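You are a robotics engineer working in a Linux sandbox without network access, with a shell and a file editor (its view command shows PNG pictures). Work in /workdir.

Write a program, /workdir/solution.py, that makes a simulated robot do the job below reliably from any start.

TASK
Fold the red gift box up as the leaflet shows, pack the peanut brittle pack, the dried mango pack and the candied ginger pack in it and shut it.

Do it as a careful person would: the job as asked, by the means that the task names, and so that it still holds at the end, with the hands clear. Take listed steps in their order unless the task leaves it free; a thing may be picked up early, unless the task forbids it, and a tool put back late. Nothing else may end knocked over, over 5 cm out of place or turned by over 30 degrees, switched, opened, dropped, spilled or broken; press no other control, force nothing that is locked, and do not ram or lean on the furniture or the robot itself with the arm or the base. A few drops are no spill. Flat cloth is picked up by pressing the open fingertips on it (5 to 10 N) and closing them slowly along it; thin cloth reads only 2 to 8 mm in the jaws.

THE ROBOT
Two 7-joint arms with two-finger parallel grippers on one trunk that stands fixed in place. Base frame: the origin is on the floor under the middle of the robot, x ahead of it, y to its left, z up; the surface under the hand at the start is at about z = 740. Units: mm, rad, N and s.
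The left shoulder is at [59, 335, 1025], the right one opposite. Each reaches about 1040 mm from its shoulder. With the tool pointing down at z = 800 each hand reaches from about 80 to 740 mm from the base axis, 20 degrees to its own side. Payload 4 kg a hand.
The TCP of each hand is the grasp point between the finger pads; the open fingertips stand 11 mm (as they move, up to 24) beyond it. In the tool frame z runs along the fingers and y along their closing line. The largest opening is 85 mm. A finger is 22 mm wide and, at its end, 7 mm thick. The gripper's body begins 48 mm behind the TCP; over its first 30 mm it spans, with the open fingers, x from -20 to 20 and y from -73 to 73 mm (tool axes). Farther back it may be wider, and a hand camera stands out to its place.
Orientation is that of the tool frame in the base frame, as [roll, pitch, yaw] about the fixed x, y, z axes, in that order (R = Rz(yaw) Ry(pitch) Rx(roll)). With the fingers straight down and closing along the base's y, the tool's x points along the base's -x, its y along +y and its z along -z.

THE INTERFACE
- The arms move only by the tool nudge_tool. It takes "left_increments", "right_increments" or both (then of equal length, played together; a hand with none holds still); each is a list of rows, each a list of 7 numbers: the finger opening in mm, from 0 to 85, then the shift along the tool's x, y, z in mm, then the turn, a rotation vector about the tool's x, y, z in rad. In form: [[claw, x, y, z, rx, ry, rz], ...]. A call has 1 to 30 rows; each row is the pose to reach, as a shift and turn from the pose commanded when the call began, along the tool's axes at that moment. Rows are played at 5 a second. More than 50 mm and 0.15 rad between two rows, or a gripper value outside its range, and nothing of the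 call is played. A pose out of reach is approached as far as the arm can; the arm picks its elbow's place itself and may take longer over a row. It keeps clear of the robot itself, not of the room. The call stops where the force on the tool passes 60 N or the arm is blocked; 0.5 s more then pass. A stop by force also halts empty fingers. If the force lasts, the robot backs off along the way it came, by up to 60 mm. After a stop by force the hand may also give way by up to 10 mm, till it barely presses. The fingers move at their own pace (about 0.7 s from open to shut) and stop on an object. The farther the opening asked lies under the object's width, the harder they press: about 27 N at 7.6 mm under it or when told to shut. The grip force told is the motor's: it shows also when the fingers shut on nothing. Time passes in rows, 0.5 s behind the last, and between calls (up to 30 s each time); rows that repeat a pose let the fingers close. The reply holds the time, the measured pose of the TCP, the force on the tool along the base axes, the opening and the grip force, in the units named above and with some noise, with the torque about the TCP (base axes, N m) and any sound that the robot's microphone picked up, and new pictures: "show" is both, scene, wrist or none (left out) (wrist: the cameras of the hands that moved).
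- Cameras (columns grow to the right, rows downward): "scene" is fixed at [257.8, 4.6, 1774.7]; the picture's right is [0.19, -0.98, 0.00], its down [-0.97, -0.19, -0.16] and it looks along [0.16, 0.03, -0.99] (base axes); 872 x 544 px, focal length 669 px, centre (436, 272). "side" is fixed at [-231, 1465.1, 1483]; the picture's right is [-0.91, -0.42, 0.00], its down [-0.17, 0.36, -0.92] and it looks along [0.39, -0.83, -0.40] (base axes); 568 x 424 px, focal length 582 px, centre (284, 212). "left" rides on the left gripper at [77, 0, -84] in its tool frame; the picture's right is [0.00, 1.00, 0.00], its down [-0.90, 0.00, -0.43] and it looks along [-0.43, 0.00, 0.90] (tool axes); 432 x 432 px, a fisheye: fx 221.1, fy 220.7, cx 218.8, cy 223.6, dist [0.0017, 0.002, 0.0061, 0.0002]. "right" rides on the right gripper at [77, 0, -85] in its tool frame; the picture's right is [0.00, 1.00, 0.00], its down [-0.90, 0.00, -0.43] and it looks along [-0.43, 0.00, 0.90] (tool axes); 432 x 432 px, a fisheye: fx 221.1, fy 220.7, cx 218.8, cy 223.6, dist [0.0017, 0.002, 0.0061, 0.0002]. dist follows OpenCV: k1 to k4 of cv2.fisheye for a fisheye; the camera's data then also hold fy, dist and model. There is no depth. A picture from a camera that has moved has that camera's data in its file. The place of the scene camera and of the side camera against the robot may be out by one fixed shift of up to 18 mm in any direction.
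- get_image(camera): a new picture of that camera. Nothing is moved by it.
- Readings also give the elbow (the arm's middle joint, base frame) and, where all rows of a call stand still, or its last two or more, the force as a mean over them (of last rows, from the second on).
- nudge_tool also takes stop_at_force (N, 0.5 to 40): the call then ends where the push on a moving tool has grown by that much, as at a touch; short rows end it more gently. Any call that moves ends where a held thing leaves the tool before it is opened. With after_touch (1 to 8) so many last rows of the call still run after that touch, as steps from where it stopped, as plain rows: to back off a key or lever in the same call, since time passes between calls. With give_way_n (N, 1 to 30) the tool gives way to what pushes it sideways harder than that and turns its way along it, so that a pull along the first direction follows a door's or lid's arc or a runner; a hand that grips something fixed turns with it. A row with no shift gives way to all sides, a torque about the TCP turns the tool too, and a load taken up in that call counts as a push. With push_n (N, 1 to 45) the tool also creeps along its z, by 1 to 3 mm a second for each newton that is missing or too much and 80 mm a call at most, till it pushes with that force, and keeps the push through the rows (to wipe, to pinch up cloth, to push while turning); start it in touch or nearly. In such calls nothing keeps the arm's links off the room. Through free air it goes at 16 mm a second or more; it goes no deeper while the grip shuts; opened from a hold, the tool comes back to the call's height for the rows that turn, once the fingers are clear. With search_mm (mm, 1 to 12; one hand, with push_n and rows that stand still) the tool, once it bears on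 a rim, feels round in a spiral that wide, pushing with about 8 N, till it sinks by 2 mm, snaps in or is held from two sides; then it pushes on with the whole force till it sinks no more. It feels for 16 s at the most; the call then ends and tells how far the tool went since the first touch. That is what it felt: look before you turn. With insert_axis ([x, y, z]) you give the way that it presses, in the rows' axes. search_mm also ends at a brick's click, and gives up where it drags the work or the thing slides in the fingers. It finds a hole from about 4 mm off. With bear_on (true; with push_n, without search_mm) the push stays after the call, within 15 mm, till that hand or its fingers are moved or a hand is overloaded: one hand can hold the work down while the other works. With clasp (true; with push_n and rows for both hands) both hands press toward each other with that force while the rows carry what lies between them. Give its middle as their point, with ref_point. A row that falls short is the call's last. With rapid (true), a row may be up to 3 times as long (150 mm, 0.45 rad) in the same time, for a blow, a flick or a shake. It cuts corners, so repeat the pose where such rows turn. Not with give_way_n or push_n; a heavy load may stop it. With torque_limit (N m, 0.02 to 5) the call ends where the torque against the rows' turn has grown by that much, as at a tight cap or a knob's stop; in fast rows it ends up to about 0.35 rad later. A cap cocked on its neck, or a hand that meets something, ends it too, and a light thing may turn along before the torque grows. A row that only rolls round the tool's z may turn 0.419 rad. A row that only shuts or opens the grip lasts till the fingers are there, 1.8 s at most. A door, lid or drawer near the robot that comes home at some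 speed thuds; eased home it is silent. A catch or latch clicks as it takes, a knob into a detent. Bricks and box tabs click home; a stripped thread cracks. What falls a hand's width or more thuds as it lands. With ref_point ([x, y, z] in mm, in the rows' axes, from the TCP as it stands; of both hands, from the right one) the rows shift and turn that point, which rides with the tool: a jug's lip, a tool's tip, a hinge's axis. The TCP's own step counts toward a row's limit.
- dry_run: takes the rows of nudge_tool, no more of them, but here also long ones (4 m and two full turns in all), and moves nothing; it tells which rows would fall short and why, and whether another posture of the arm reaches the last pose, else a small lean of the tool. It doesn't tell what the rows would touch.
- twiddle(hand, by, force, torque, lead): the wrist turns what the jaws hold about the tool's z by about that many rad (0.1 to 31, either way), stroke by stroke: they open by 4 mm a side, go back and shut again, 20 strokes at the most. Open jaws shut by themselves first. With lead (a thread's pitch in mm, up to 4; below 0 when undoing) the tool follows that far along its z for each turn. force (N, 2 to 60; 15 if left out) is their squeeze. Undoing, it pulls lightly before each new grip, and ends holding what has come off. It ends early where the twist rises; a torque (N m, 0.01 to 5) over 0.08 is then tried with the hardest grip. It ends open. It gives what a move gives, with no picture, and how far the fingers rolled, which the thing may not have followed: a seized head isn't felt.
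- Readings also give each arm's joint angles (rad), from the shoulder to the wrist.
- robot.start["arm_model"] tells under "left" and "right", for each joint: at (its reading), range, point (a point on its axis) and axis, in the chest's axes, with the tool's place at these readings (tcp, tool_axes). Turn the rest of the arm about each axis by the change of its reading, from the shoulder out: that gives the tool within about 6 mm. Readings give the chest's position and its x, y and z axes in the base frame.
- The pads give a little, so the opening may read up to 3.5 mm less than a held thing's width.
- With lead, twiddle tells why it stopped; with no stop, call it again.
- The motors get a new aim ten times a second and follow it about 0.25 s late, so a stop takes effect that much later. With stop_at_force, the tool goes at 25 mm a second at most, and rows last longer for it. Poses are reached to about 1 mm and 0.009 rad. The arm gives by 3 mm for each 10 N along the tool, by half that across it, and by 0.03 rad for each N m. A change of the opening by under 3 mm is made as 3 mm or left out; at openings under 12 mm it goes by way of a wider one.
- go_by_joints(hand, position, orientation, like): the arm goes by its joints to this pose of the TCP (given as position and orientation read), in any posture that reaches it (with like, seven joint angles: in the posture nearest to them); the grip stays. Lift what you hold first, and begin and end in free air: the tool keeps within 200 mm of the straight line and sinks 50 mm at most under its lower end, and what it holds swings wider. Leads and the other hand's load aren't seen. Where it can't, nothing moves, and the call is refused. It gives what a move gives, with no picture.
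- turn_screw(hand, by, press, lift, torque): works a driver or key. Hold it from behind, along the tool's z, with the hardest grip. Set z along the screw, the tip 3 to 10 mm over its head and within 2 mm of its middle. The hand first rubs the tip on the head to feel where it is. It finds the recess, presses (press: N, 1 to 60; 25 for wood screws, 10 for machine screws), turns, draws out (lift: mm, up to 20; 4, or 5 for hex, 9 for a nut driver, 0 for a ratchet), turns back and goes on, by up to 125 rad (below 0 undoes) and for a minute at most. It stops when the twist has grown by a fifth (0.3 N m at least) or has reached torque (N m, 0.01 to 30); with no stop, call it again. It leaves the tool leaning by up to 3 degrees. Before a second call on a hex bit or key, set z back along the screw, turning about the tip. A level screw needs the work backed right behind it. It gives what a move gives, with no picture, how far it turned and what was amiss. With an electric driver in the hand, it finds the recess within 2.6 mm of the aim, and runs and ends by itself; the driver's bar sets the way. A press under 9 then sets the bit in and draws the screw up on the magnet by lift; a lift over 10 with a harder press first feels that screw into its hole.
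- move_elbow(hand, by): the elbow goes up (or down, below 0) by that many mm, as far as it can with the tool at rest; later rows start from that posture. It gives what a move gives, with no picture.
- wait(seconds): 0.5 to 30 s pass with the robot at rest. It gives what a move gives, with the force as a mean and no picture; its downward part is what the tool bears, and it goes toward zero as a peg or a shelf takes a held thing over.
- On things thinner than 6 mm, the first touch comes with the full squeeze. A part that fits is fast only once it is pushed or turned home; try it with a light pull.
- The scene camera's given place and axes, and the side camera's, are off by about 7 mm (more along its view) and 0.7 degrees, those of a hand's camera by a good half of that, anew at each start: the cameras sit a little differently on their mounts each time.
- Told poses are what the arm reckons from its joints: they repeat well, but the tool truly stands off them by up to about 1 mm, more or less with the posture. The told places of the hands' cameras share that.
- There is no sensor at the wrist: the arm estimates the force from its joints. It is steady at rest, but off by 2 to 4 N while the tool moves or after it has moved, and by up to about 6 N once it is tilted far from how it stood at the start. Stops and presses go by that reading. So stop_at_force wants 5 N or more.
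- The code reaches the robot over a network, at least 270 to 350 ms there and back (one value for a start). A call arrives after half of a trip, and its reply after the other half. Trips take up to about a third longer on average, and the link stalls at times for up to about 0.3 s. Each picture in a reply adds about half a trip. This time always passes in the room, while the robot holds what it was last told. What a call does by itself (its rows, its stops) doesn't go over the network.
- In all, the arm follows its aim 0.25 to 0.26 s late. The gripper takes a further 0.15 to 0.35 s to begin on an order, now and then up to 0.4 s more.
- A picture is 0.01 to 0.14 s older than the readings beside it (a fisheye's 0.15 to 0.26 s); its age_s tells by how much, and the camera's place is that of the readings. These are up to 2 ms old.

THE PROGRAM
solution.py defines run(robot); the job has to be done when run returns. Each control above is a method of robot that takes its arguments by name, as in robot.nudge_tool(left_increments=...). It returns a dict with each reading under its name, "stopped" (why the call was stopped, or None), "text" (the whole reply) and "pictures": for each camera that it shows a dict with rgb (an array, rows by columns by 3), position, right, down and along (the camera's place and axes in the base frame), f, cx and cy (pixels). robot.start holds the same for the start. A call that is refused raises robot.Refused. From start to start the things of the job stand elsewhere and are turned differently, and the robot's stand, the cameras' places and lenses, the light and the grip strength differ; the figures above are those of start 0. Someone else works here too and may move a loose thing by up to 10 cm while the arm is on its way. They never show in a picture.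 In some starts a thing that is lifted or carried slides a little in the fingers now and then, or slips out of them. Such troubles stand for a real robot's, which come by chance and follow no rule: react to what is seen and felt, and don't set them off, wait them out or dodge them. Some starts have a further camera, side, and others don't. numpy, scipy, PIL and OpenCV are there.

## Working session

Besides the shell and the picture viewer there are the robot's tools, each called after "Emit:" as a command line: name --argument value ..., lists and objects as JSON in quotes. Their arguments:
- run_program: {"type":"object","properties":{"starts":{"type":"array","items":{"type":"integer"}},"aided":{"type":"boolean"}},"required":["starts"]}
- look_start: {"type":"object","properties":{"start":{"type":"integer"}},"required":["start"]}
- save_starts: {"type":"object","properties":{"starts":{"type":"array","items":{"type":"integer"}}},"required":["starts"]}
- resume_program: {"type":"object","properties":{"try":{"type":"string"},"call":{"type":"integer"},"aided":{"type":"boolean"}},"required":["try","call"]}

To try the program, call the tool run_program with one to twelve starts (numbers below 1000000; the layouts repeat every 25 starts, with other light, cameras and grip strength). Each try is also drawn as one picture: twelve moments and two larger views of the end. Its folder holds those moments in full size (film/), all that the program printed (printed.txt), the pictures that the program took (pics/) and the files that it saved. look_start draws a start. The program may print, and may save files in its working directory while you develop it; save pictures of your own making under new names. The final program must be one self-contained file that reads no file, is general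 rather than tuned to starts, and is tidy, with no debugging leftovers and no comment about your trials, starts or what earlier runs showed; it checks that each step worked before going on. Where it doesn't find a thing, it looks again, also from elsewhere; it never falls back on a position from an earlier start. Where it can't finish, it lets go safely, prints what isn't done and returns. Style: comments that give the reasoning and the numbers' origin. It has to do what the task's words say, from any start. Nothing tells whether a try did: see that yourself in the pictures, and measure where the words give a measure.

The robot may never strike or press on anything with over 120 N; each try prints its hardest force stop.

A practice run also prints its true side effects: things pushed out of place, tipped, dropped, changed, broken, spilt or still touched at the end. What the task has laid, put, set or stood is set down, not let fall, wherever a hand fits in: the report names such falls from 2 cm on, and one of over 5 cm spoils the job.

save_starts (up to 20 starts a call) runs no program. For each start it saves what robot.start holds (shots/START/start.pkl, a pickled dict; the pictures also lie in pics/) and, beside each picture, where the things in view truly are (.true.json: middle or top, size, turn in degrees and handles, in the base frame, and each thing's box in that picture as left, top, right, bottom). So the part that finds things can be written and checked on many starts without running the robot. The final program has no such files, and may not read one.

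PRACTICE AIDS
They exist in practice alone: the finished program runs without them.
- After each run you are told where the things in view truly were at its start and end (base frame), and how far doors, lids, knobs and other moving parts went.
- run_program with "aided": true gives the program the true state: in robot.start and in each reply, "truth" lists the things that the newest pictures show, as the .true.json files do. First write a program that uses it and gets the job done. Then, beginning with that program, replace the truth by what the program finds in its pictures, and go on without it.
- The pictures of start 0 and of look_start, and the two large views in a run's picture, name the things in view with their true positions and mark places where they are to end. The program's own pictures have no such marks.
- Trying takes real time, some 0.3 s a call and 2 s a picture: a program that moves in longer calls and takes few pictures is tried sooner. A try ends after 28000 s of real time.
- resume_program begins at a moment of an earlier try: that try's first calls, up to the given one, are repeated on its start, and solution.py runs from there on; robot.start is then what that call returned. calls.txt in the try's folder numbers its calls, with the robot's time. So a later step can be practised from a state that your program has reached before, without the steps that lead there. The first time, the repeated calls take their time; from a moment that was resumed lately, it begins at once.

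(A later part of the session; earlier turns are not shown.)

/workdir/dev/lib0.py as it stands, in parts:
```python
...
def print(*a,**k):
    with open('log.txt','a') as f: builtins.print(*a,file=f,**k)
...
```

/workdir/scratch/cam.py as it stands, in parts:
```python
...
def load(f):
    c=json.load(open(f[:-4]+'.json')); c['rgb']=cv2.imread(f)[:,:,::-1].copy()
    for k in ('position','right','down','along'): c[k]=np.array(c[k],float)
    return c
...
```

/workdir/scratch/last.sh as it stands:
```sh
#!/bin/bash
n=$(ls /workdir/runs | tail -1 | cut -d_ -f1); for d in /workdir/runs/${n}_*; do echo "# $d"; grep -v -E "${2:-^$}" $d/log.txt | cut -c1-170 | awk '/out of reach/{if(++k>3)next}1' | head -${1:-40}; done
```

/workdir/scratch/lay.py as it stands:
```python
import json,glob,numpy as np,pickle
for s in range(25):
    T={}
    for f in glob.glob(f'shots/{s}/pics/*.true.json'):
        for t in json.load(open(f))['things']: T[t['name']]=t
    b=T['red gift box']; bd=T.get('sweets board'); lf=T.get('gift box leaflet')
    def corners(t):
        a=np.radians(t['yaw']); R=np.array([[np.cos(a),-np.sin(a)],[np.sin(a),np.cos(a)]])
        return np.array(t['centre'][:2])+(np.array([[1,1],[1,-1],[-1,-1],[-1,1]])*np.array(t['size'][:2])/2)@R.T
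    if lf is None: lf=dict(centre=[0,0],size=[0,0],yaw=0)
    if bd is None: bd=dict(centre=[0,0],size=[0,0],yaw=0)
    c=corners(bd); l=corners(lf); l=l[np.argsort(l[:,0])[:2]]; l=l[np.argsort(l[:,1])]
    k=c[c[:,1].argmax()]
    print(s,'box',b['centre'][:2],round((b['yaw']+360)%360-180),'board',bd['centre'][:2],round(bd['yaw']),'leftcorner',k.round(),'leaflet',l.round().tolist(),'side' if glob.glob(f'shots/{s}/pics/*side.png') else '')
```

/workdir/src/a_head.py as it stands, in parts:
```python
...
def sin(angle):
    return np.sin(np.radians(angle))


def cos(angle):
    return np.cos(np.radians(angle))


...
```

```bash
cd /workdir; scratch/last.sh 70
```

```text
# /workdir/runs/034_start2
box [337.1 224.    3.8] -1 board [ 364.  -155.2  769.2] e [ 0.1 -0.  -0. ] slack -104
 slide [337.1 224.    3.8] [ 48.   30.  -19.1] slack -104
 c24 t52 cost0.02 mv30 e0.4,-0.2,-0.1 
 c44 t96 cost0.02 mv3 e0.4,0.4,-0.1 Fs=86 Ffe=-41/-42 Fbe=-41
 c63 t141 cost0.02 mv1 e0.1,-0.0,-0.2 Ns=87/84 Nfe=-38/-38 Nbe=-41/-38
 c83 t182 cost0.02 mv3 e0.2,0.2,0.1 Fbe=82/84 Nbe=82/82
 c103 t224 cost0.02 mv2 e0.2,0.6,-0.1 Ffe=82/84 Nfe=82/83
  STOP c108 stopped in row 2 (left hand): the force on the tool passed its limit at 60 N (th
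raising the front wall: stopped in row 2 (left hand): the force on the tool passed its limit at 60 N (the readings are from after the stop); the commanded pose is now the
 c112 t235 cost0.02 mv1 e0.1,-0.1,-0.0 wt=-7/-0
  STOP c117 stopped in row 2 (left hand): the force on the tool passed its limit at 63 N (th
raising the front wall: stopped in row 2 (left hand): the force on the tool passed its limit at 63 N (the readings are from after the stop); the commanded pose is now the
 c121 t246 cost0.02 mv2 e0.3,-0.4,0.0 
  STOP c126 stopped in row 2 (left hand): the force on the tool passed its limit at 63 N (th
raising the front wall: stopped in row 2 (left hand): the force on the tool passed its limit at 63 N (the readings are from after the stop); the commanded pose is now the
 c130 t258 cost0.02 mv2 e0.3,0.3,0.1 iw=6/-0
  STOP c135 stopped in row 2 (left hand): the force on the tool passed its limit at 61 N (th
raising the front wall: stopped in row 2 (left hand): the force on the tool passed its limit at 61 N (the readings are from after the stop); the commanded pose is now the
 c139 t269 cost0.02 mv4 e0.5,-0.1,-0.1 
  STOP c144 stopped in row 2 (left hand): the force on the tool passed its limit at 62 N (th
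raising the front wall: stopped in row 2 (left hand): the force on the tool passed its limit at 62 N (the readings are from after the stop); the commanded pose is now the
 c148 t280 cost0.02 mv2 e0.3,-0.3,0.1 
FAILED Failed('raising the front wall')
end c148 t280
# /workdir/runs/034_start3
box [492.9 104.   -1.5] 1 board [ 534.8 -343.3  768.5] e [-0.4 -0.1  0.3] slack -21
 slide [492.9 104.   -1.5] [36.   0.  -1.7] slack -21
 c24 t50 cost0.01 mv9 e-0.3,-0.3,0.0 
 c44 t94 cost0.01 mv4 e-0.6,0.0,0.4 Fs=86 Ffe=-39/-39 Fbe=-40
 c63 t137 cost0.02 mv4 e-0.5,0.0,0.3 Ns=86/83 Nfe=-41/-42 Nbe=-43/-42
 c83 t176 cost0.02 mv2 e-0.6,-0.2,0.1 Fbe=83/82 Ns=90/88 Nbe=85/82
 c103 t218 cost0.02 mv3 e-0.6,-0.1,-0.0 Ffe=85/82 Nfe=82/82
  . pinched c120 e [ 0.4 -0.7  0.6] tilt 0 ('F', [1, 0, -2], [0, -2, -1]) iw=30 wt=6 Nbe=82 Fbe=82 fw=3 Ns=88 Fs=87 Ffe=82 Nfe=82
  . pulled c123 e [ 0.1 -0.7  0.7] tilt 1 ('F', [1, 3, -5], [1, 1, 0]) iw=17 wt=3 fw=79 Ffe=88 Nfe=88 Ns=86
 c129 t261 cost0.01 mv3 e-0.9,0.3,0.2 fw=42/42 iw=14/16
  . tight 9.1 c143 e [ 0.7 -0.4  0.4] tilt 0 ('F', [0, -1, 2], [0, 0, 1]) Ffe=90 wt=58 iw=121 fw=91 Nfe=90 Ns=88
  . pressed 9.1 c148 e [ 0.5 -0.4 -0.1] tilt 1 ('F', [-6, -9, 34], [0, 2, 24]) wt=61 iw=118
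  . eased 16.0 c151 e [ 0.7  0.4 -0.5] tilt 3 ('F', [-4, -5, 32], [1, 5, 23]) wt=70 iw=105 Fs=88
  . pressed 9.6 c158 e [ 0.7  0.6 -0.3] tilt 2 ('F', [-6, -11, 37], [0, 3, 27]) wt=66 iw=114
  TEXT c159 heard: click, click
  . eased 15.2 c161 e [ 0.9  1.1 -0.6] tilt 2 ('F', [-4, -8, 34], [1, 4, 24]) wt=91 iw=89 Ns=89
 c167 t327 cost0.01 mv6 e-0.6,0.5,-0.0 fw=88/89 wt=82/90 iw=97/90 Ffe=90/90 Nfe=90/90
 c186 t368 cost0.01 mv4 e-1.2,-0.6,0.4 fl=85/82
 c206 t409 cost0.01 mv7 e-1.8,-0.5,0.7 Nwg=96/93
 c225 t448 cost0.02 mv4 e-1.1,-1.1,0.3 Fwg=99
slid 0.63 [ 0.7  1.5 -1.8]
slid 0.74 [ 0.2 -0.7  1.9]
slid 0.73 [ 0.3  1.1 -1.3]
  STOP c301 stopped in row 1 (right hand): the force on the tool changed by as much as was a
packing: stopped in row 1 (right hand): the force on the tool changed by as much as was asked; the commanded pose now lies on the row's line, as far along as the tool got
 c307 t618 cost0.03 mv16 e-1.8,-0.4,0.3 Fs=90/92
  STOP c312 stopped in row 1 (right hand): the force on the tool changed by as much as was a
packing: stopped in row 1 (right hand): the force on the tool changed by as much as was asked; the commanded pose now lies on the row's line, as far along as the tool got
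 c318 t643 cost0.04 mv19 e1.7,-0.3,-0.3 
slid 0.00 [ 1.9  3.6 -1.8]
  STOP c329 stopped in row 2 (right hand): the force on the tool changed by as much as was a
setting a pack down: stopped in row 2 (right hand): the force on the tool changed by as much as was asked; the commanded pose now lies on the row's line, as far along as 
slid 0.66 [ 1.5  3.5 -5. ]
  STOP c346 stopped in row 2 (right hand): the force on the tool changed by as much as was a
setting a pack down: stopped in row 2 (right hand): the force on the tool changed by as much as was asked; the commanded pose now lies on the row's line, as far along as 
 c352 t716 cost0.03 mv16 e-2.6,-0.6,0.4 
slid 0.75 [ 0.5  1.6 -1.8]
  STOP c363 stopped in row 2 (right hand): the force on the tool changed by as much as was a
setting a pack down: stopped in row 2 (right hand): the force on the tool changed by as much as was asked; the commanded pose now lies on the row's line, as far along as 
 c369 t752 cost0.04 mv13 e-2.9,-0.1,0.3 
slid 0.58 [ 0.8  1.1 -1.5]
  STOP c380 stopped in row 2 (right hand): the force on the tool changed by as much as was a
setting a pack down: stopped in row 2 (right hand): the force on the tool changed by as much as was asked; the commanded pose now lies on the row's line, as far along as 
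FAILED Failed('packing')
end c381 t779
# /workdir/runs/034_start5
box [461.  303.2  -1. ] 1 board [ 508.4 -181.1  768.9] e [-0.3  1.   0.1] slack -22
 slide [461.  303.2  -1. ] [-32.  -10.    0.8] slack -22
 c24 t50 cost0.01 mv13 e-0.6,1.2,0.2 
 c44 t93 cost0.01 mv6 e-0.6,0.9,0.3 Fs=86 Ffe=-40/-40 Fbe=-41
 c64 t139 cost0.02 mv3 e-0.1,1.3,0.1 Ns=85/82 Nfe=-37/-38 Nbe=-39/-38
 c84 t178 cost0.02 mv1 e-0.3,1.2,0.0 Fbe=82/83 Nbe=82/82
 c104 t219 cost0.02 mv4 e-0.1,0.9,-0.0 Ffe=83/83 Ns=90/87 Nfe=82/82
  . pinched c120 e [0.6 0.8 0.5] tilt 0 ('F', [-1, 0, 1], [0, -1, 0]) iw=26 wt=10 Nbe=82 Fbe=83 fw=4 Ns=87 Fs=87 Nfe=82 Ffe=83
  . pulled c123 e [1.1 1.3 0.3] tilt 2 ('F', [3, 2, -2], [1, 0, 1]) iw=14 bw=2 wt=6 fw=80 Ffe=88 Nfe=88 Ns=85
 c129 t260 cost0.01 mv3 e-0.3,1.7,-0.1 fw=41/42 iw=14/14
  STOP c139 stopped in row 30 (left hand): the held thing left the tool; the commanded pose 
  . tight 10.9 c143 e [-0.3  1.4  0.4] tilt 0 ('F', [0, 3, 4], [0, 2, 0]) Ffe=90 wt=56 iw=122 fw=91 bw=0 Nfe=90 Ns=88
  . pressed 9.2 c148 e [-0.5  0.4  0.2] tilt 0 ('F', [-1, 0, 2], [5, 3, 24]) wt=59 iw=120
  . eased 15.1 c151 e [0.7 2.4 1.4] tilt 0 ('F', [-1, 1, 3], [4, 4, 25]) wt=53 iw=116
  . pressed 9.2 c158 e [-0.5  0.4  0.2] tilt 0 ('F', [-1, 0, 4], [5, 5, 26]) wt=60 iw=120
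  . eased 15.1 c161 e [1.  1.4 2. ] tilt 0 ('F', [-1, 1, 4], [5, 4, 26]) wt=51
  . pressed 9.2 c168 e [-1.3  0.4  0.1] tilt 0 ('F', [-3, 1, 4], [5, 6, 28]) wt=59
  . eased 14.0 c171 e [2.7 0.1 3.7] tilt 0 ('F', [-2, 2, 3], [5, 5, 25]) wt=51
 c177 t342 cost0.01 mv11 e-0.8,1.2,0.0 fw=51/52 wt=40/33 iw=79/72 Ffe=90/86 Nfe=90/86
  STOP c187 stopped in row 29 (left hand): the held thing left the tool; the commanded pose 
  . tight 9.2 c190 e [1.1 0.9 0.2] tilt 0 ('F', [1, 3, 1], [0, 1, 0]) wt=59
  . pressed 9.2 c195 e [ 1.1 -0.1  0.2] tilt 0 ('F', [-1, 1, 1], [4, 4, 24]) 
  . eased 25.2 c198 e [2.8 1.6 1.9] tilt 0 ('F', [-2, 1, 4], [4, 5, 25]) wt=50 iw=118
  . pressed 9.2 c205 e [0.8 0.1 0. ] tilt 0 ('F', [-1, -1, 4], [4, 5, 26]) wt=59 iw=120
  . eased 24.9 c208 e [ 4.1 -0.1  4. ] tilt 0 ('F', [-2, 2, 3], [3, 5, 24]) wt=49
  . pressed 9.2 c215 e [-0.9 -0.6  0.2] tilt 0 ('F', [-1, 1, 5], [4, 6, 26]) wt=60 Fs=88
  . eased 14.8 c218 e [ 3.1 -0.6  4. ] tilt 0 ('F', [-1, 1, 4], [3, 5, 24]) wt=50
 c224 t422 cost0.00 mv9 e-0.2,1.7,0.0 iw=69/73
  STOP c234 stopped in row 26 (left hand): the held thing left the tool; the commanded pose 
  . tight 9.2 c238 e [0.3 0.9 0.2] tilt 0 ('F', [0, 4, 1], [1, 1, 0]) wt=59
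  . pressed 9.2 c243 e [0.  0.2 0.3] tilt 0 ('F', [-2, -1, 1], [4, 3, 24]) 
  . eased 16.0 c246 e [1.3 2.2 1.5] tilt 0 ('F', [-1, 1, 4], [4, 3, 25]) wt=52 iw=116
  . pressed 9.2 c253 e [-0.5  0.2  0.3] tilt 0 ('F', [-3, 0, 5], [4, 4, 26]) wt=59 iw=120
  . eased 14.3 c256 e [ 2.8 -0.   3.3] tilt 0 ('F', [-2, 1, 3], [4, 4, 26]) wt=50
  . pressed 9.2 c263 e [-1.   0.2  0.3] tilt 0 ('F', [-4, 1, 5], [4, 5, 28]) wt=60
  . eased 16.5 c266 e [2.3 0.2 3.6] tilt 0 ('F', [-2, 1, 4], [4, 4, 26]) wt=50 iw=118
 c272 t501 cost0.00 mv10 e-0.3,1.3,-0.0 
  STOP c282 stopped in row 20 (left hand): the held thing left the tool; the commanded pose 
  . tight 9.2 c286 e [-0.3  1.2  0.1] tilt 0 ('F', [1, 3, 1], [1, 1, 0]) wt=59 iw=121
  . pressed 9.2 c291 e [-0.5  0.4 -0. ] tilt 0 ('F', [-3, 0, 1], [2, 4, 24]) 
  . eased 16.5 c294 e [1.2 2.2 1.9] tilt 0 ('F', [-1, 0, 4], [1, 4, 25]) wt=51 iw=116
  . pressed 9.2 c301 e [-1.5  0.6 -0. ] tilt 0 ('F', [-2, 0, 4], [2, 5, 26]) wt=59 iw=120
  . eased 16.5 c304 e [2.  1.7 3.6] tilt 0 ('F', [-2, 1, 2], [1, 5, 25]) wt=49
  . pressed 9.2 c311 e [-2.3  0.6  0.3] tilt 0 ('F', [-1, 1, 4], [1, 7, 27]) wt=59
  . eased 15.7 c314 e [0.2 1.2 2.5] tilt 0 ('F', [-1, 1, 3], [1, 6, 26]) wt=52 iw=117
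 c320 t579 cost0.00 mv11 e-0.6,1.6,-0.1 
  . tight 9.2 c333 e [0.7 1.3 0.4] tilt 0 ('F', [2, 2, 1], [0, 1, 0]) wt=59 iw=121
  . pressed 9.2 c338 e [ 0.7  1.5 -0.3] tilt 1 ('F', [-6, -9, 28], [0, 2, 23]) wt=61 iw=118
  . eased 15.7 c341 e [ 0.7  2.  -0.5] tilt 1 ('F', [-5, -5, 25], [0, 4, 22]) wt=74 iw=96 fw=89
  . pressed 9.5 c348 e [ 2.7  1.3 -0.3] tilt 2 ('F', [-9, -12, 32], [-1, 3, 26]) wt=68 iw=112
  TEXT c349 heard: click, click
  . eased 13.2 c351 e [ 2.5  2.3 -0.9] tilt 2 ('F', [-7, -8, 29], [0, 5, 25]) wt=84 iw=96
 c357 t640 cost0.01 mv8 e-0.6,0.7,0.1 fw=89/89 wt=82/84 iw=97/96
 c377 t682 cost0.01 mv3 e-1.2,0.3,0.1 fl=75/81
 c397 t724 cost0.01 mv2 e-1.3,0.9,0.1 Nwg=96/94
 c417 t764 cost0.01 mv2 e-1.6,0.7,0.2 Fwg=97
slid 0.61 [0.5 0.3 1.3]
slid 0.75 [0.2 0.4 0.8]
slid 0.78 [ 0.4 -0.  -1. ]
  . lifted c501 e [-0.9 -0.2 -0. ] tilt 0 ('F', [0, -1, -12], [-1, -2, -2]) fl=-4 bw=84 Fbe=89 Nbe=89
  . refolded c505 e [-0.8 -0.3  0.1] tilt 0 ('F', [-2, -4, 2], [0, 0, 5]) fl=129 Nwg=94 Fwg=93 Fbe=83
 c511 t950 cost0.00 mv2 e-1.0,1.0 bw=13/16 fl=71/70
  . wall up c518 e [0.5 2.8] tilt 0 ('F', [1, -1, 1], [0, 1, 0]) ('F', [-2, -3, 3], [-1, 0, 1]) L=30 bw=90 fl=70
  . lid 66 c521 e [1.5 3.8] tilt 0 ('F', [1, 1, 1], [0, 1, 0]) ('F', [-1, -3, 3], [0, -1, 2]) L=60 Fbe=90
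  . tucked c524 e [1.5 3.8] tilt 0 ('F', [0, 3, 1], [0, 1, 0]) ('F', [-1, -5, 5], [0, -2, 3]) fl=109
  . lowered c527 e [1.5 3.8] tilt 0 ('F', [0, 3, 0], [0, 1, 0]) ('F', [-2, -5, 8], [0, -2, 3]) L=70
  . entered c530 e [1.3 3.9 0.1] tilt 0 ('F', [2, 0, 2], [0, 1, 0]) ('F', [-1, -2, 4], [0, -1, 2]) L=72 fl=95
  . pressed c533 e [1.9 7.6 0.6] tilt 0 ('F', [2, 0, 2], [0, 0, 0]) ('F', [-5, -9, 26], [0, 0, 17]) 
  . home c536 e [ 3.  53.9] tilt 0 ('F', [2, 2, 2], [0, 0, 0]) ('F', [-4, -4, 16], [0, 0, 11]) L=86 fl=35
 c542 t1004 cost0.01 mv57 e-0.6,-0.3 bw=50 L=52/51 fl=55/59 Nbe=88/86
```

```bash
cd /workdir; ls runs | tr '\n' ' '; echo; for d in runs/029* runs/030_start0 runs/030*; do echo "# $d"; tail -22 $d/log.txt | cut -c1-200; done 2>/dev/null | head -70; grep -n -i "held thing" runs/034_start5/calls.txt | head -2 | cut -c1-600; tail -n +71 runs/034_start5/log.txt | cut -c1-170 | head -30
```

```text
003_start0 004_start0 005_start0 006_start0 006_start25 006_start50 007_start0 008_start0 008_start100 008_start125 008_start25 008_start50 008_start75 009_start25 010_start25 010_start6 011_start3 012_start28 012_start3 012_start53 013_start28 013_start3 014_start3 015_start3 016_start3 017_start3 018_start3 019_start3 020_start3 021_start3 022_start3 023_start3 024_start3 025_start3 026_start3 027_start3 028_start3 029_start3 030_start3 031_start0 031_start1 031_start12 031_start13 031_start2 031_start20 031_start21 031_start4 031_start5 031_start9 032_start2 032_start3 032_start5 033_start2 033_start3 033_start5 034_start2 034_start3 034_start5 
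# runs/029_start3
16 c179 e0,0,2 F-1,-1,1 w3 b0,-1,0  bw=12 Fbe=79 L=5 Lfl=62 Nbe=79
lid rest c182 e0,0,0 F2,-2,1 w60 b0,-1,0  bw=18 Lfl=27
== flap_again after call 182 t366
   hold [-6.  -0.1 30.9] [-2.3 -1.4 30.5] [ 4.9 -4.  18.9]
flat c187 e0,0,0 F2,-1,1 w0 b-1,-7,0 tilt25 bw=20 NLwg=96
flap rest c191 e0,0,-1 F1,-1,1 w0 b-1,-7,0 tilt25 Lfl=102
lid rest c194 e0,0,-1 F1,-2,1 w0 b-1,0,0  
== lid_over after call 194 t394
   hold [-0.3 -0.1 -0.3] [-0.  -0.5 -1. ] [ 0.5  0.1 -0.3]
43 c200 e0,1,-1 F3,-3,2 w0 b-1,-6,0 tilt6 bw=22 L=13
79 c203 e0,0,-1 F3,-2,1 w0 b-1,-15,0 tilt25 bw=28 Fbe=81 L=22 Nbe=81
114 c206 e0,0,0 F3,-4,2 w0 b-1,-12,0 tilt17 bw=87 Fbe=89 L=18 Nbe=89
lid42 c209 e0,-1,0 F3,-4,1 w0 b0,-6,0 tilt6 bw=90 L=42
lid55 c212 e-1,0,0 F3,-5,1 w0 b-1,-2,0  L=53
lid67 c215 e0,0,0 F2,-4,2 w0 b0,-2,0  L=66
lid76 c218 e0,-1,0 F2,-2,3 w0 b0,-2,0  L=76
lid84 c221 e1,-1,0 F3,-3,4 w0 b0,-2,0  L=84
shut c224 e2,-1,9 F-1,-8,17 w0 b1,-2,0  L=93
hard c227 e2,1,21 F-5,-11,31 w0 b1,-2,0  Lfl=104
released c230 e0,-1,0 F2,-2,2 w0 b1,-3,0  bw=81 L=61 Lfl=102
free c233 e0,0,-1 F2,-2,1 w0 b1,-2,0  
== end after call 233 t437
# runs/030_start0
# runs/030_start3
== flap_again after call 182 t367
   hold [-6.4 -0.7 31.1] [-2.5 -1.2 30.3] [ 4.6 -4.1 18.7]
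flat c187 e0,0,0 F1,-1,1 w0 b-1,-7,0 tilt25 bw=20 iw=99 Fbe=79 FLwg=95 Fs=89 L=4 Lfl=26 Nbe=79 NLwg=96 Ns=89 wt=80
flap rest c191 e1,0,0 F2,-2,1 w0 b-1,-7,0 tilt25 Lfl=72
lid rest c194 e0,0,-1 F2,-2,1 w0 b-1,0,0  
== lid_over after call 194 t393
   hold [-3.2 -0.2 16.4] [-1.4 -0.7 16.3] [ 1.7 -0.9  8. ]
79 c200 e0,1,-1 F2,-3,0 w0 b-1,1,0 tilt4 bw=26 fw=90 Fbe=81 Ffe=90 L=53
lid58 c203 e-1,1,0 F3,-2,3 w0 b1,5,1  bw=90 Fbe=90 L=54 Lfl=82 Nbe=90
== lid_tuck after call 203 t408
lid68 c207 e1,0,0 F2,-2,3 w0 b0,14,1  L=62 Lfl=72
tuck c210 e0,3,-1 F-2,6,-5 w0 b2,16,1  L=59 Lfl=116
lid78 c213 e2,0,5 F2,-6,11 w0 b2,16,1  L=71 Lfl=131
shut c217 e1,1,7 F-1,-6,14 w0 b2,32,1  L=92 Lfl=88
hard c220 e1,3,22 F-6,-9,34 w0 b3,33,1  
released c223 e0,0,0 F2,-2,0 w0 b2,32,1  bw=87 L=90 Lfl=89
== end after call 223 t428
  . wall up c549 e [1.5 7.3] tilt 0 ('F', [1, 6, 1], [0, 5, 0]) ('F', [-3, -11, 13], [2, -3, 10]) L=61 fl=59 bw=64 Nbe=94
  . lid 66 c552 e [ 5.1 17.5] tilt 0 ('F', [2, 20, 2], [1, 14, 2]) ('F', [-6, -30, 39], [8, -7, 31]) fw=91 Nwg=92 Fwg=90 bw=68 Nbe=111
  . tucked c555 e [ 4.3 12.5] tilt 0 ('F', [2, 2, 1], [0, 0, 0]) ('F', [-2, -2, 3], [0, -1, 2]) fl=112 L=65 wt=82 bw=83 Nbe=89 Nwg=94
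  . lowered c558 e [ 4.3 12.5] tilt 0 ('F', [0, 1, 0], [0, 1, 0]) ('F', [-2, -4, 7], [0, 0, 5]) fl=116 L=71 bw=85
  . entered c561 e [ 4.2 11.   2.7] tilt 0 ('F', [0, 1, 2], [0, 1, 0]) ('F', [-1, -1, 3], [0, 0, 1]) L=77 fl=70 Fwg=93 Ns=92
  . pressed c564 e [ 4.2 11.   2.7] tilt 0 ('F', [0, 1, 2], [0, 0, 0]) ('F', [-3, -1, 10], [-1, 2, 9]) L=85 bw=90 fl=45 Nwg=91 Fwg=89
  . home c567 e [ 4.8 12.7  2.4] tilt 0 ('F', [0, 1, 2], [0, 0, 0]) ('F', [-3, -3, 13], [0, 1, 11]) L=88 fl=11
 c573 t1059 cost0.02 mv21 e-1.1,1.0,0.4 fl=39/33 Fwg=97/90 Ns=90/92
  . wall up c580 e [1.7 7.9] tilt 0 ('F', [2, 7, 1], [0, 5, 1]) ('F', [-4, -12, 14], [3, -4, 9]) L=62 iw=97 fl=33 bw=62 Nbe=91
  . lid 66 c583 e [ 5.5 18.9] tilt 0 ('F', [2, 20, 3], [1, 15, 2]) ('F', [-7, -33, 40], [9, -9, 32]) Nwg=88 bw=66 Nbe=98
  . tucked c586 e [-0.  51.9] tilt 0 ('F', [1, 1, 0], [0, 0, 0]) ('F', [-3, -1, 2], [0, 0, 0]) L=59 Nbe=88 Nwg=87
  . lowered c589 e [ 0.8 59.9] tilt 0 ('F', [0, 1, 2], [0, 0, 0]) ('F', [-1, -2, 4], [0, -1, 1]) 
  . entered c592 e [ 0.8 59.9] tilt 0 ('F', [1, 1, 1], [0, 1, 0]) ('F', [-1, -2, 3], [0, -1, 1]) 
  . pressed c595 e [ 1.6 74.9] tilt 0 ('F', [1, 1, 1], [0, 1, 0]) ('F', [-1, -2, 4], [0, -1, 2]) 
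  . home c598 e [  4.  145.1  -0.3] tilt 0 ('F', [0, 1, 2], [1, 1, 0]) ('F', [-2, -1, 2], [-1, -1, 1]) L=56 bw=53 fl=40 Fbe=88
 c604 t1115 cost0.01 mv146 e-0.4,0.5,0.2 fl=47/40 Nwg=96/87
  TEXT c605 the left forearm leant on something, up to 44 N
  STOP c605 stopped in row 7 (left hand): the force on the tool passed its limit at 60 N (th
shutting the lid: stopped in row 7 (left hand): the force on the tool passed its limit at 60 N (the readings are from after the stop); the commanded pose is now the measu
  TEXT c606 the left forearm leant on something, up to 56 N
  STOP c606 stopped in row 2 (left hand): the arm was blocked; the commanded pose is now the
shutting the lid: stopped in row 2 (left hand): the arm was blocked; the commanded pose is now the measured one
  TEXT c607 the left forearm leant on something, up to 70 N
  STOP c607 stopped in row 2 (left hand): the arm was blocked (forearm on something outside)
shutting the lid: stopped in row 2 (left hand): the arm was blocked (forearm on something outside); the commanded pose is now the measured one
  TEXT c609 right hand out of reach, approached as far as the arm can: row 5 (row 5: joint 4 at its end (1 is at the shoulder); short by 17.0 
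 c611 t1127 cost0.02 mv0 e-1.3,0.7 fl=29/40
FAILED Failed('shutting the lid')
end c611 t1127
```

```bash
cd /workdir; cat > scratch/pk.py <<'E'
import sys,pickle,numpy as np
D=pickle.load(open(sys.argv[1]+'/data.pkl','rb')); last=None
for d in D['pics']:
    T={t['name']:t for t in d['truth'] or []}
    if 'red gift box' not in T: continue
    b=T['red gift box']; a=np.radians(b['yaw']); R=np.array([[np.cos(a),-np.sin(a)],[np.sin(a),np.cos(a)]])
    if R[0,0]<0: R=-R
    s=' '.join('%s(%.0f,%.0f,%.0f|%.0f,%s)'%(n[0],*((np.array(t['centre'][:2])-b['centre'][:2])@R),t['centre'][2]-740,(t['yaw']-b['yaw'])%180-90,t.get('tilt')) for n,t in sorted(T.items()) if n.endswith('pack') and np.hypot(*(np.array(t['centre'][:2])-b['centre'][:2]))<200)
    if s and s!=last: print(d['n'],d['cam'],np.round(b['centre'][:2]),s); last=s
E
python3 scratch/pk.py runs/034_start3; python3 scratch/pk.py runs/034_start5 | head; python3 scratch/pk.py runs/033_start3 | head -8
```

```text
243 right [523. 107.] p(55,-5,71|0,12)
250 left [524. 107.] p(56,-6,13|1,0)
265 right [524. 107.] d(-57,-6,74|1,12) p(56,-6,13|1,0)
272 left [521. 108.] d(-56,-4,13|0,0) p(57,-8,13|0,0)
287 right [521. 108.] c(0,-6,67|0,0) d(-56,-4,13|0,0) p(57,-8,13|0,0)
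294 left [521. 108.] c(0,-7,13|0,0) d(-60,-4,13|0,0) p(60,-8,13|-2,0)
305 left [505. 110.] c(0,-6,13|1,0) d(-60,-4,13|1,0) p(60,-6,13|-1,0)
316 left [522. 109.] c(1,-7,13|-1,0) d(-60,-4,13|0,0) p(61,-8,13|-2,0)
333 left [522. 109.] c(1,-7,13|0,0) d(-60,-4,13|0,0) p(61,-8,13|-2,0)
344 right [511. 113.] c(-2,-7,53|1,14) d(-61,-5,38|0,14) p(64,-8,70|0,13)
350 left [505. 110.] c(-2,-7,13|1,0) d(-61,-4,13|0,0) p(67,-8,13|0,0)
361 right [500. 114.] c(-5,-6,54|0,14) d(-62,-4,40|0,14) p(64,-9,73|0,13)
367 left [493. 113.] c(-5,-7,13|1,0) d(-62,-5,13|0,0) p(66,-9,13|0,0)
378 right [486. 116.] c(-8,-7,50|0,15) d(-63,-4,36|0,15) p(63,-9,71|-1,14)
435 right [424. 265.] p(56,-5,73|-2,12)
442 left [424. 265.] p(57,-6,13|-1,0)
457 right [424. 265.] d(-58,-6,72|0,12) p(57,-6,13|-1,0)
464 left [421. 265.] d(-57,-6,13|0,0) p(57,-6,13|-1,0)
479 right [421. 265.] c(0,-6,68|0,0) d(-57,-6,13|0,0) p(57,-6,13|-1,0)
486 left [421. 265.] c(0,-6,13|0,0) d(-58,-6,13|0,0) p(57,-6,13|-1,0)
496 left [421. 265.] c(0,-6,13|0,0) d(-58,-6,13|0,0) p(58,-6,13|-1,0)
500 left [420. 265.] c(1,-6,13|0,0) d(-58,-6,13|0,0) p(58,-6,13|-1,0)
504 left [421. 264.] c(0,-5,13|0,0) d(-58,-6,13|0,0) p(58,-5,13|-1,0)
510 left [421. 265.] c(-1,-5,13|0,0) d(-58,-7,13|0,0) p(58,-6,13|0,0)
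226 right [523. 117.] p(55,-5,73|0,12)
233 left [523. 118.] p(56,-7,13|1,0)
248 right [523. 118.] d(-56,-6,74|0,12) p(56,-7,13|1,0)
255 left [522. 118.] d(-56,-4,13|-1,0) p(56,-7,13|0,0)
270 right [522. 118.] c(0,-3,72|-1,0) d(-56,-4,13|-1,0) p(56,-7,13|0,0)
277 left [522. 118.] c(0,-3,13|0,0) d(-59,-4,13|0,0) p(58,-8,13|-1,0)
296 left [523. 117.] c(-1,-2,13|0,0) d(-59,-4,13|0,0) p(58,-8,13|-1,0)
312 left [524. 122.] c(-1,-2,13|1,0) d(-59,-4,13|0,0) p(58,-6,13|0,0)
```

```bash
cd /workdir; sed -n '284,293p' runs/034_start3/calls.txt | cut -c1-330; sed -n '138,141p' runs/034_start5/calls.txt | cut -c1-400; cat runs/034_start3/cks.txt runs/034_start5/cks.txt runs/034_start2/cks.txt | tr '\n' ';'
```

```text
284 568.9 s nudge_tool
285 570.7 s nudge_tool
286 575.7 s nudge_tool
287 576.0 s get_image
288 577.3 s nudge_tool
289 580.3 s nudge_tool
290 584.0 s nudge_tool
291 585.2 s nudge_tool
292 589.2 s nudge_tool
293 592.3 s nudge_tool
138 270.8 s nudge_tool
139 278.3 s nudge_tool
140 282.8 s nudge_tool
141 284.8 s nudge_tool
survey 0 t0;fold_sides 15 t35;fold_ears 63 t137;fold_front_wall 103 t218;fold_flap_and_wings 167 t327;pack 225 t448;survey 0 t0;fold_sides 15 t34;fold_ears 64 t139;fold_front_wall 104 t219;fold_flap_and_wings 357 t640;pack 417 t764;close_box 489 t906;survey 0 t0;fold_sides 15 t35;fold_ears 63 t141;fold_front_wall 103 t224;
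```

View /workdir/runs/034_start5/film.png

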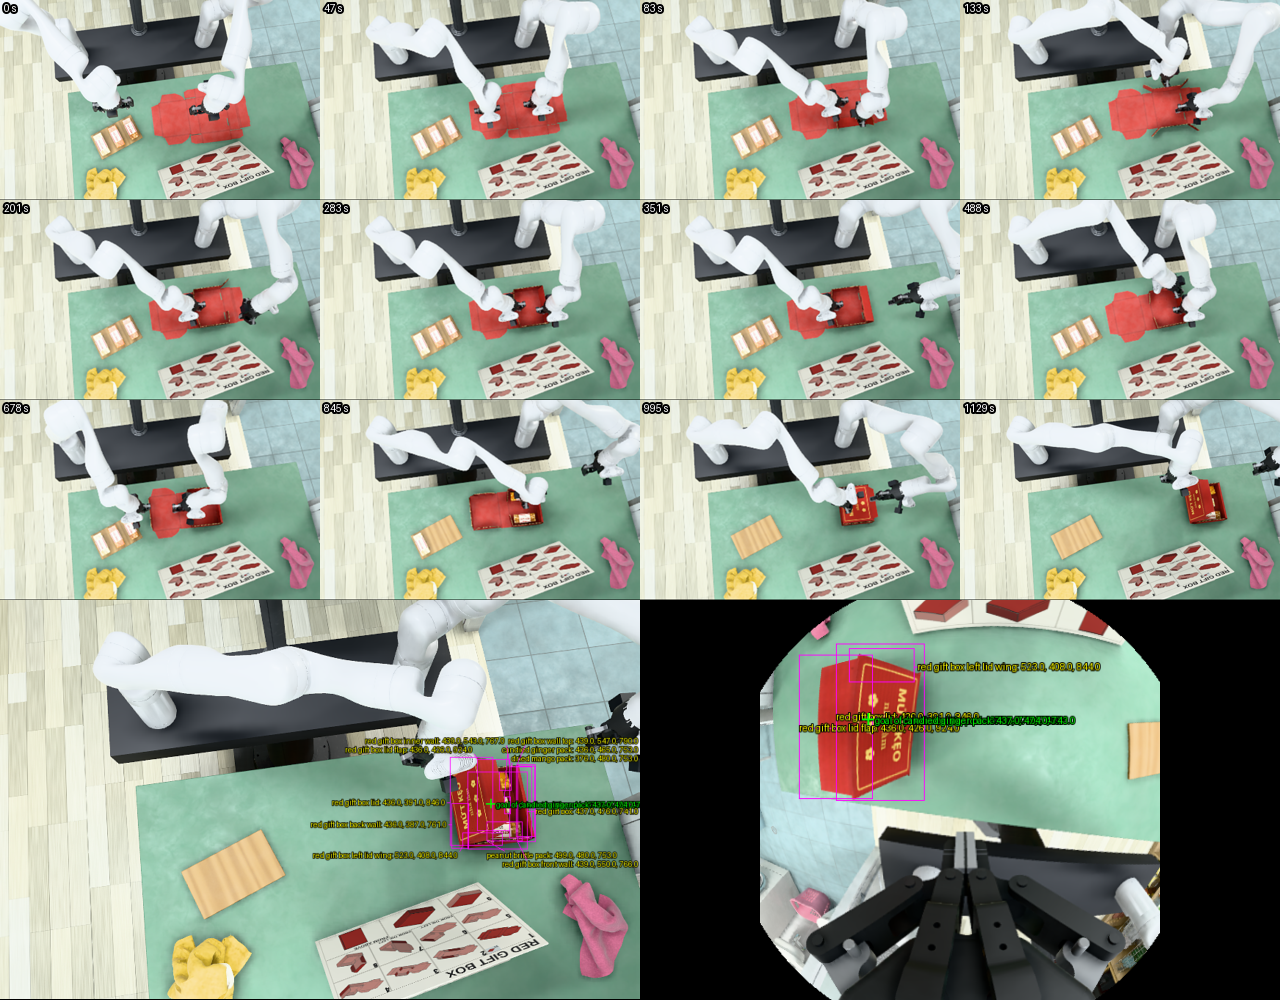

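```bash
cd /workdir; python3 scratch/lay.py 2>/dev/null | cut -c1-150 | head -27
```

```text
0 box [404.0, 297.0] 5 board [459.0, -213.0] 163 leftcorner [429. -89.] leaflet [[626.0, -43.0], [633.0, 377.0]] side
1 box [509.0, 187.0] 21 board [0, 0] 0 leftcorner [0. 0.] leaflet [[0.0, 0.0], [0.0, 0.0]] side
2 box [337.0, 224.0] -176 board [363.0, -157.0] -113 leftcorner [287. -54.] leaflet [[514.0, 14.0], [651.0, 411.0]] side
3 box [492.0, 104.0] -1 board [539.0, -338.0] -119 leftcorner [ 474. -228.] leaflet [[0.0, 0.0], [0.0, 0.0]] side
4 box [354.0, 330.0] -179 board [329.0, -164.0] -50 leftcorner [371. -44.] leaflet [[507.0, -51.0], [630.0, 351.0]] side
5 box [461.0, 304.0] -1 board [508.0, -180.0] -159 leftcorner [529. -54.] leaflet [[694.0, -7.0], [614.0, 406.0]] side
6 box [449.0, 204.0] 13 board [416.0, -224.0] -103 leftcorner [ 323. -136.] leaflet [[0.0, 0.0], [0.0, 0.0]] side
7 box [465.0, 237.0] -16 board [0, 0] 0 leftcorner [0. 0.] leaflet [[0.0, 0.0], [0.0, 0.0]] side
8 box [399.0, 265.0] -18 board [398.0, -219.0] 17 leftcorner [428. -95.] leaflet [[565.0, -69.0], [601.0, 350.0]] side
9 box [393.0, 239.0] -17 board [444.0, -217.0] -176 leftcorner [ 501. -103.] leaflet [[532.0, -111.0], [598.0, 304.0]] side
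10 box [408.0, 193.0] 4 board [436.0, -269.0] 39 leftcorner [ 417. -143.] leaflet [[584.0, -93.0], [643.0, 323.0]] side
11 box [508.0, 188.0] 20 board [443.0, -239.0] 151 leftcorner [ 439. -111.] leaflet [[0.0, 0.0], [0.0, 0.0]] side
12 box [476.0, 207.0] -19 board [508.0, -257.0] 33 leftcorner [ 503. -129.] leaflet [[0.0, 0.0], [0.0, 0.0]] side
13 box [432.0, 92.0] -172 board [555.0, -404.0] -162 leftcorner [ 583. -279.] leaflet [[599.0, -180.0], [736.0, 217.0]] side
14 box [436.0, 214.0] -20 board [442.0, -201.0] -83 leftcorner [ 543. -123.] leaflet [[0.0, 0.0], [0.0, 0.0]] side
15 box [481.0, 146.0] 12 board [469.0, -330.0] -39 leftcorner [ 488. -204.] leaflet [[0.0, 0.0], [0.0, 0.0]] side
16 box [502.0, 254.0] 173 board [477.0, -202.0] -109 leftcorner [ 394. -105.] leaflet [[0.0, 0.0], [0.0, 0.0]] side
17 box [434.0, 312.0] -11 board [420.0, -138.0] 115 leftcorner [492. -33.] leaflet [[0.0, 0.0], [0.0, 0.0]] side
18 box [389.0, 187.0] 1 board [337.0, -305.0] -107 leftcorner [ 251. -211.] leaflet [[590.0, -127.0], [554.0, 292.0]] side
19 box [492.0, 180.0] 3 board [513.0, -275.0] 83 leftcorner [ 412. -197.] leaflet [[0.0, 0.0], [0.0, 0.0]] side
20 box [345.0, 207.0] -9 board [322.0, -219.0] 83 leftcorner [ 221. -141.] leaflet [[0.0, 0.0], [0.0, 0.0]] side
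21 box [612.0, 246.0] -2 board [576.0, -259.0] -175 leftcorner [ 631. -144.] leaflet [[0.0, 0.0], [0.0, 0.0]] side
22 box [378.0, 314.0] 33 board [409.0, -161.0] 42 leftcorner [384. -36.] leaflet [[591.0, -58.0], [635.0, 360.0]] side
23 box [348.0, 150.0] 16 board [0, 0] 0 leftcorner [0. 0.] leaflet [[555.0, -216.0], [649.0, 193.0]] side
24 box [452.0, 236.0] -16 board [413.0, -175.0] 74 leftcorner [325. -82.] leaflet [[618.0, -144.0], [625.0, 276.0]] side
```

```bash
cd /workdir; ls runs/034_start5/film | tr '\n' ' '; ls shots | tr '\n' ' '; python3 - <<'E'
import cv2,glob,numpy as np
ims=[]
for s in (5,0,4,22):
    for c in ('side','scene'):
        f=glob.glob(f'shots/{s}/pics/*{c}.png')
        im=cv2.imread(f[0]) if f else np.zeros((300,400,3),np.uint8)
        ims.append(cv2.resize(im,(400,290)))
cv2.imwrite('scratch/m.png',np.vstack([np.hstack(ims[0::2]),np.hstack(ims[1::2])]))
E
```

```text
00_0s.png 01_47s.png 02_83s.png 03_133s.png 04_201s.png 05_283s.png 06_351s.png 07_488s.png 08_678s.png 09_845s.png 10_995s.png 11_1129s.png 0 1 10 11 12 13 14 15 16 17 18 19 2 20 21 22 23 24 25 26 27 28 29 3 4 5 6 7 8 9 
```

View /workdir/scratch/m.png

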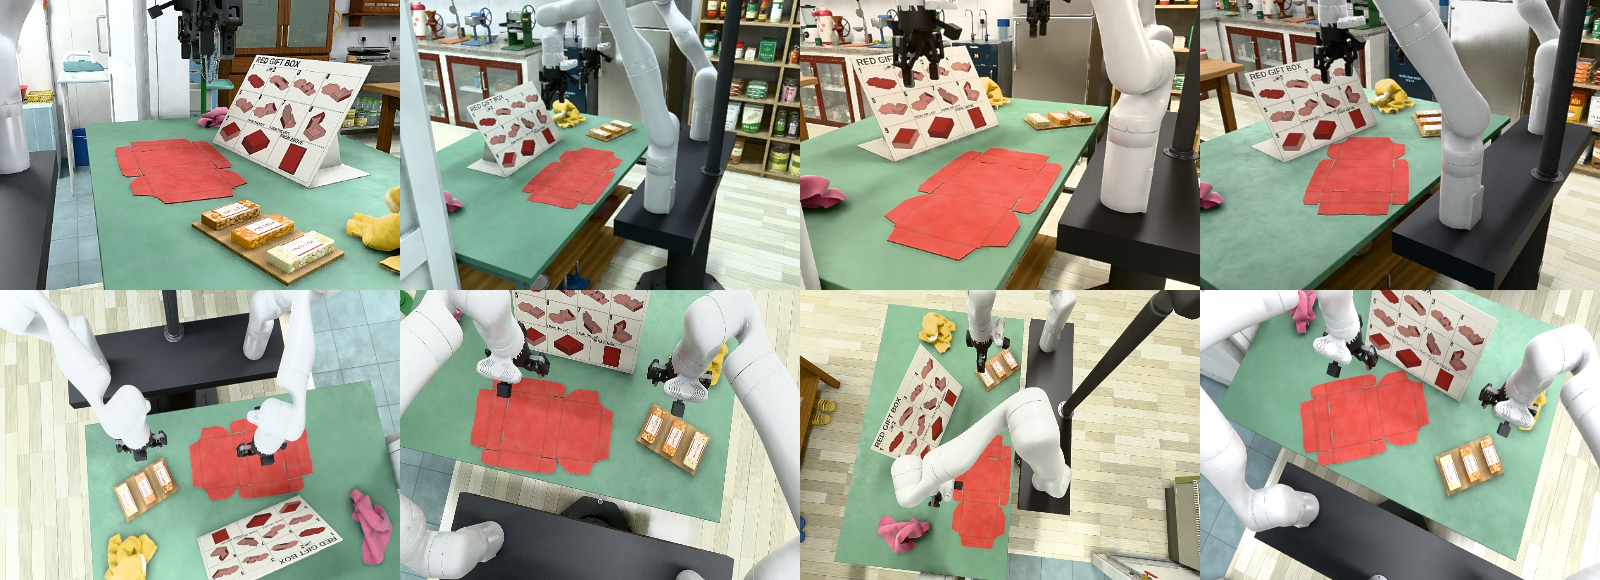

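```bash
cd /workdir; python3 - <<'E'
import pickle,numpy as np
XS,YS=np.arange(100,900,3),np.arange(-700,900,3)
for s in (2,3,5):
    d=pickle.load(open(f'runs/034_start{s}/ck_fold_sides.pkl','rb')); r=d['table']['room']>0
    print(s,'yaw %.1f'%d['table']['yaw'],[ (int(XS[i]),int(YS[np.nonzero(r[i])[0].max()])) for i in range(0,len(XS),25) if r[i].any()])
E
python3 - <<'E'
import json,glob
for s in range(25):
    f=glob.glob(f'/workdir/shots/{s}/pics/*scene.true.json')[0]; T=json.load(open(f)); T=T if isinstance(T,list) else T.get('things',T)
    print(s,[(t['name'][:9],[round(v) for v in t['centre'][:2]]) for t in T if 'box' not in t['name'] and 'pack' not in t['name'] and 'board' not in t['name']],end='; ')
E
```

```text
2 yaw -0.3 [(250, 788), (325, 791), (400, 788), (475, 788), (550, 785), (625, 785), (700, 785), (775, 596), (850, -190)]
3 yaw -0.2 [(400, 590), (475, 590), (550, 593), (625, 605), (700, 644), (775, 614), (850, 422)]
5 yaw -0.2 [(250, 35), (325, 788), (400, 791), (475, 788), (550, 791), (625, 791), (700, 800), (775, 617), (850, 596)]
0 []; 1 []; 2 [('yellow t-', [691, -267])]; 3 []; 4 []; 5 []; 6 [('yellow t-', [741, -367])]; 7 []; 8 [('yellow t-', [691, -317])]; 9 []; 10 []; 11 []; 12 []; 13 []; 14 []; 15 [('yellow t-', [741, -417])]; 16 []; 17 []; 18 [('yellow t-', [691, -417])]; 19 []; 20 [('yellow t-', [691, -367])]; 21 []; 22 [('yellow t-', [691, -267])]; 23 [('yellow t-', [691, -417])]; 24 [('yellow t-', [691, -317])]; 
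```

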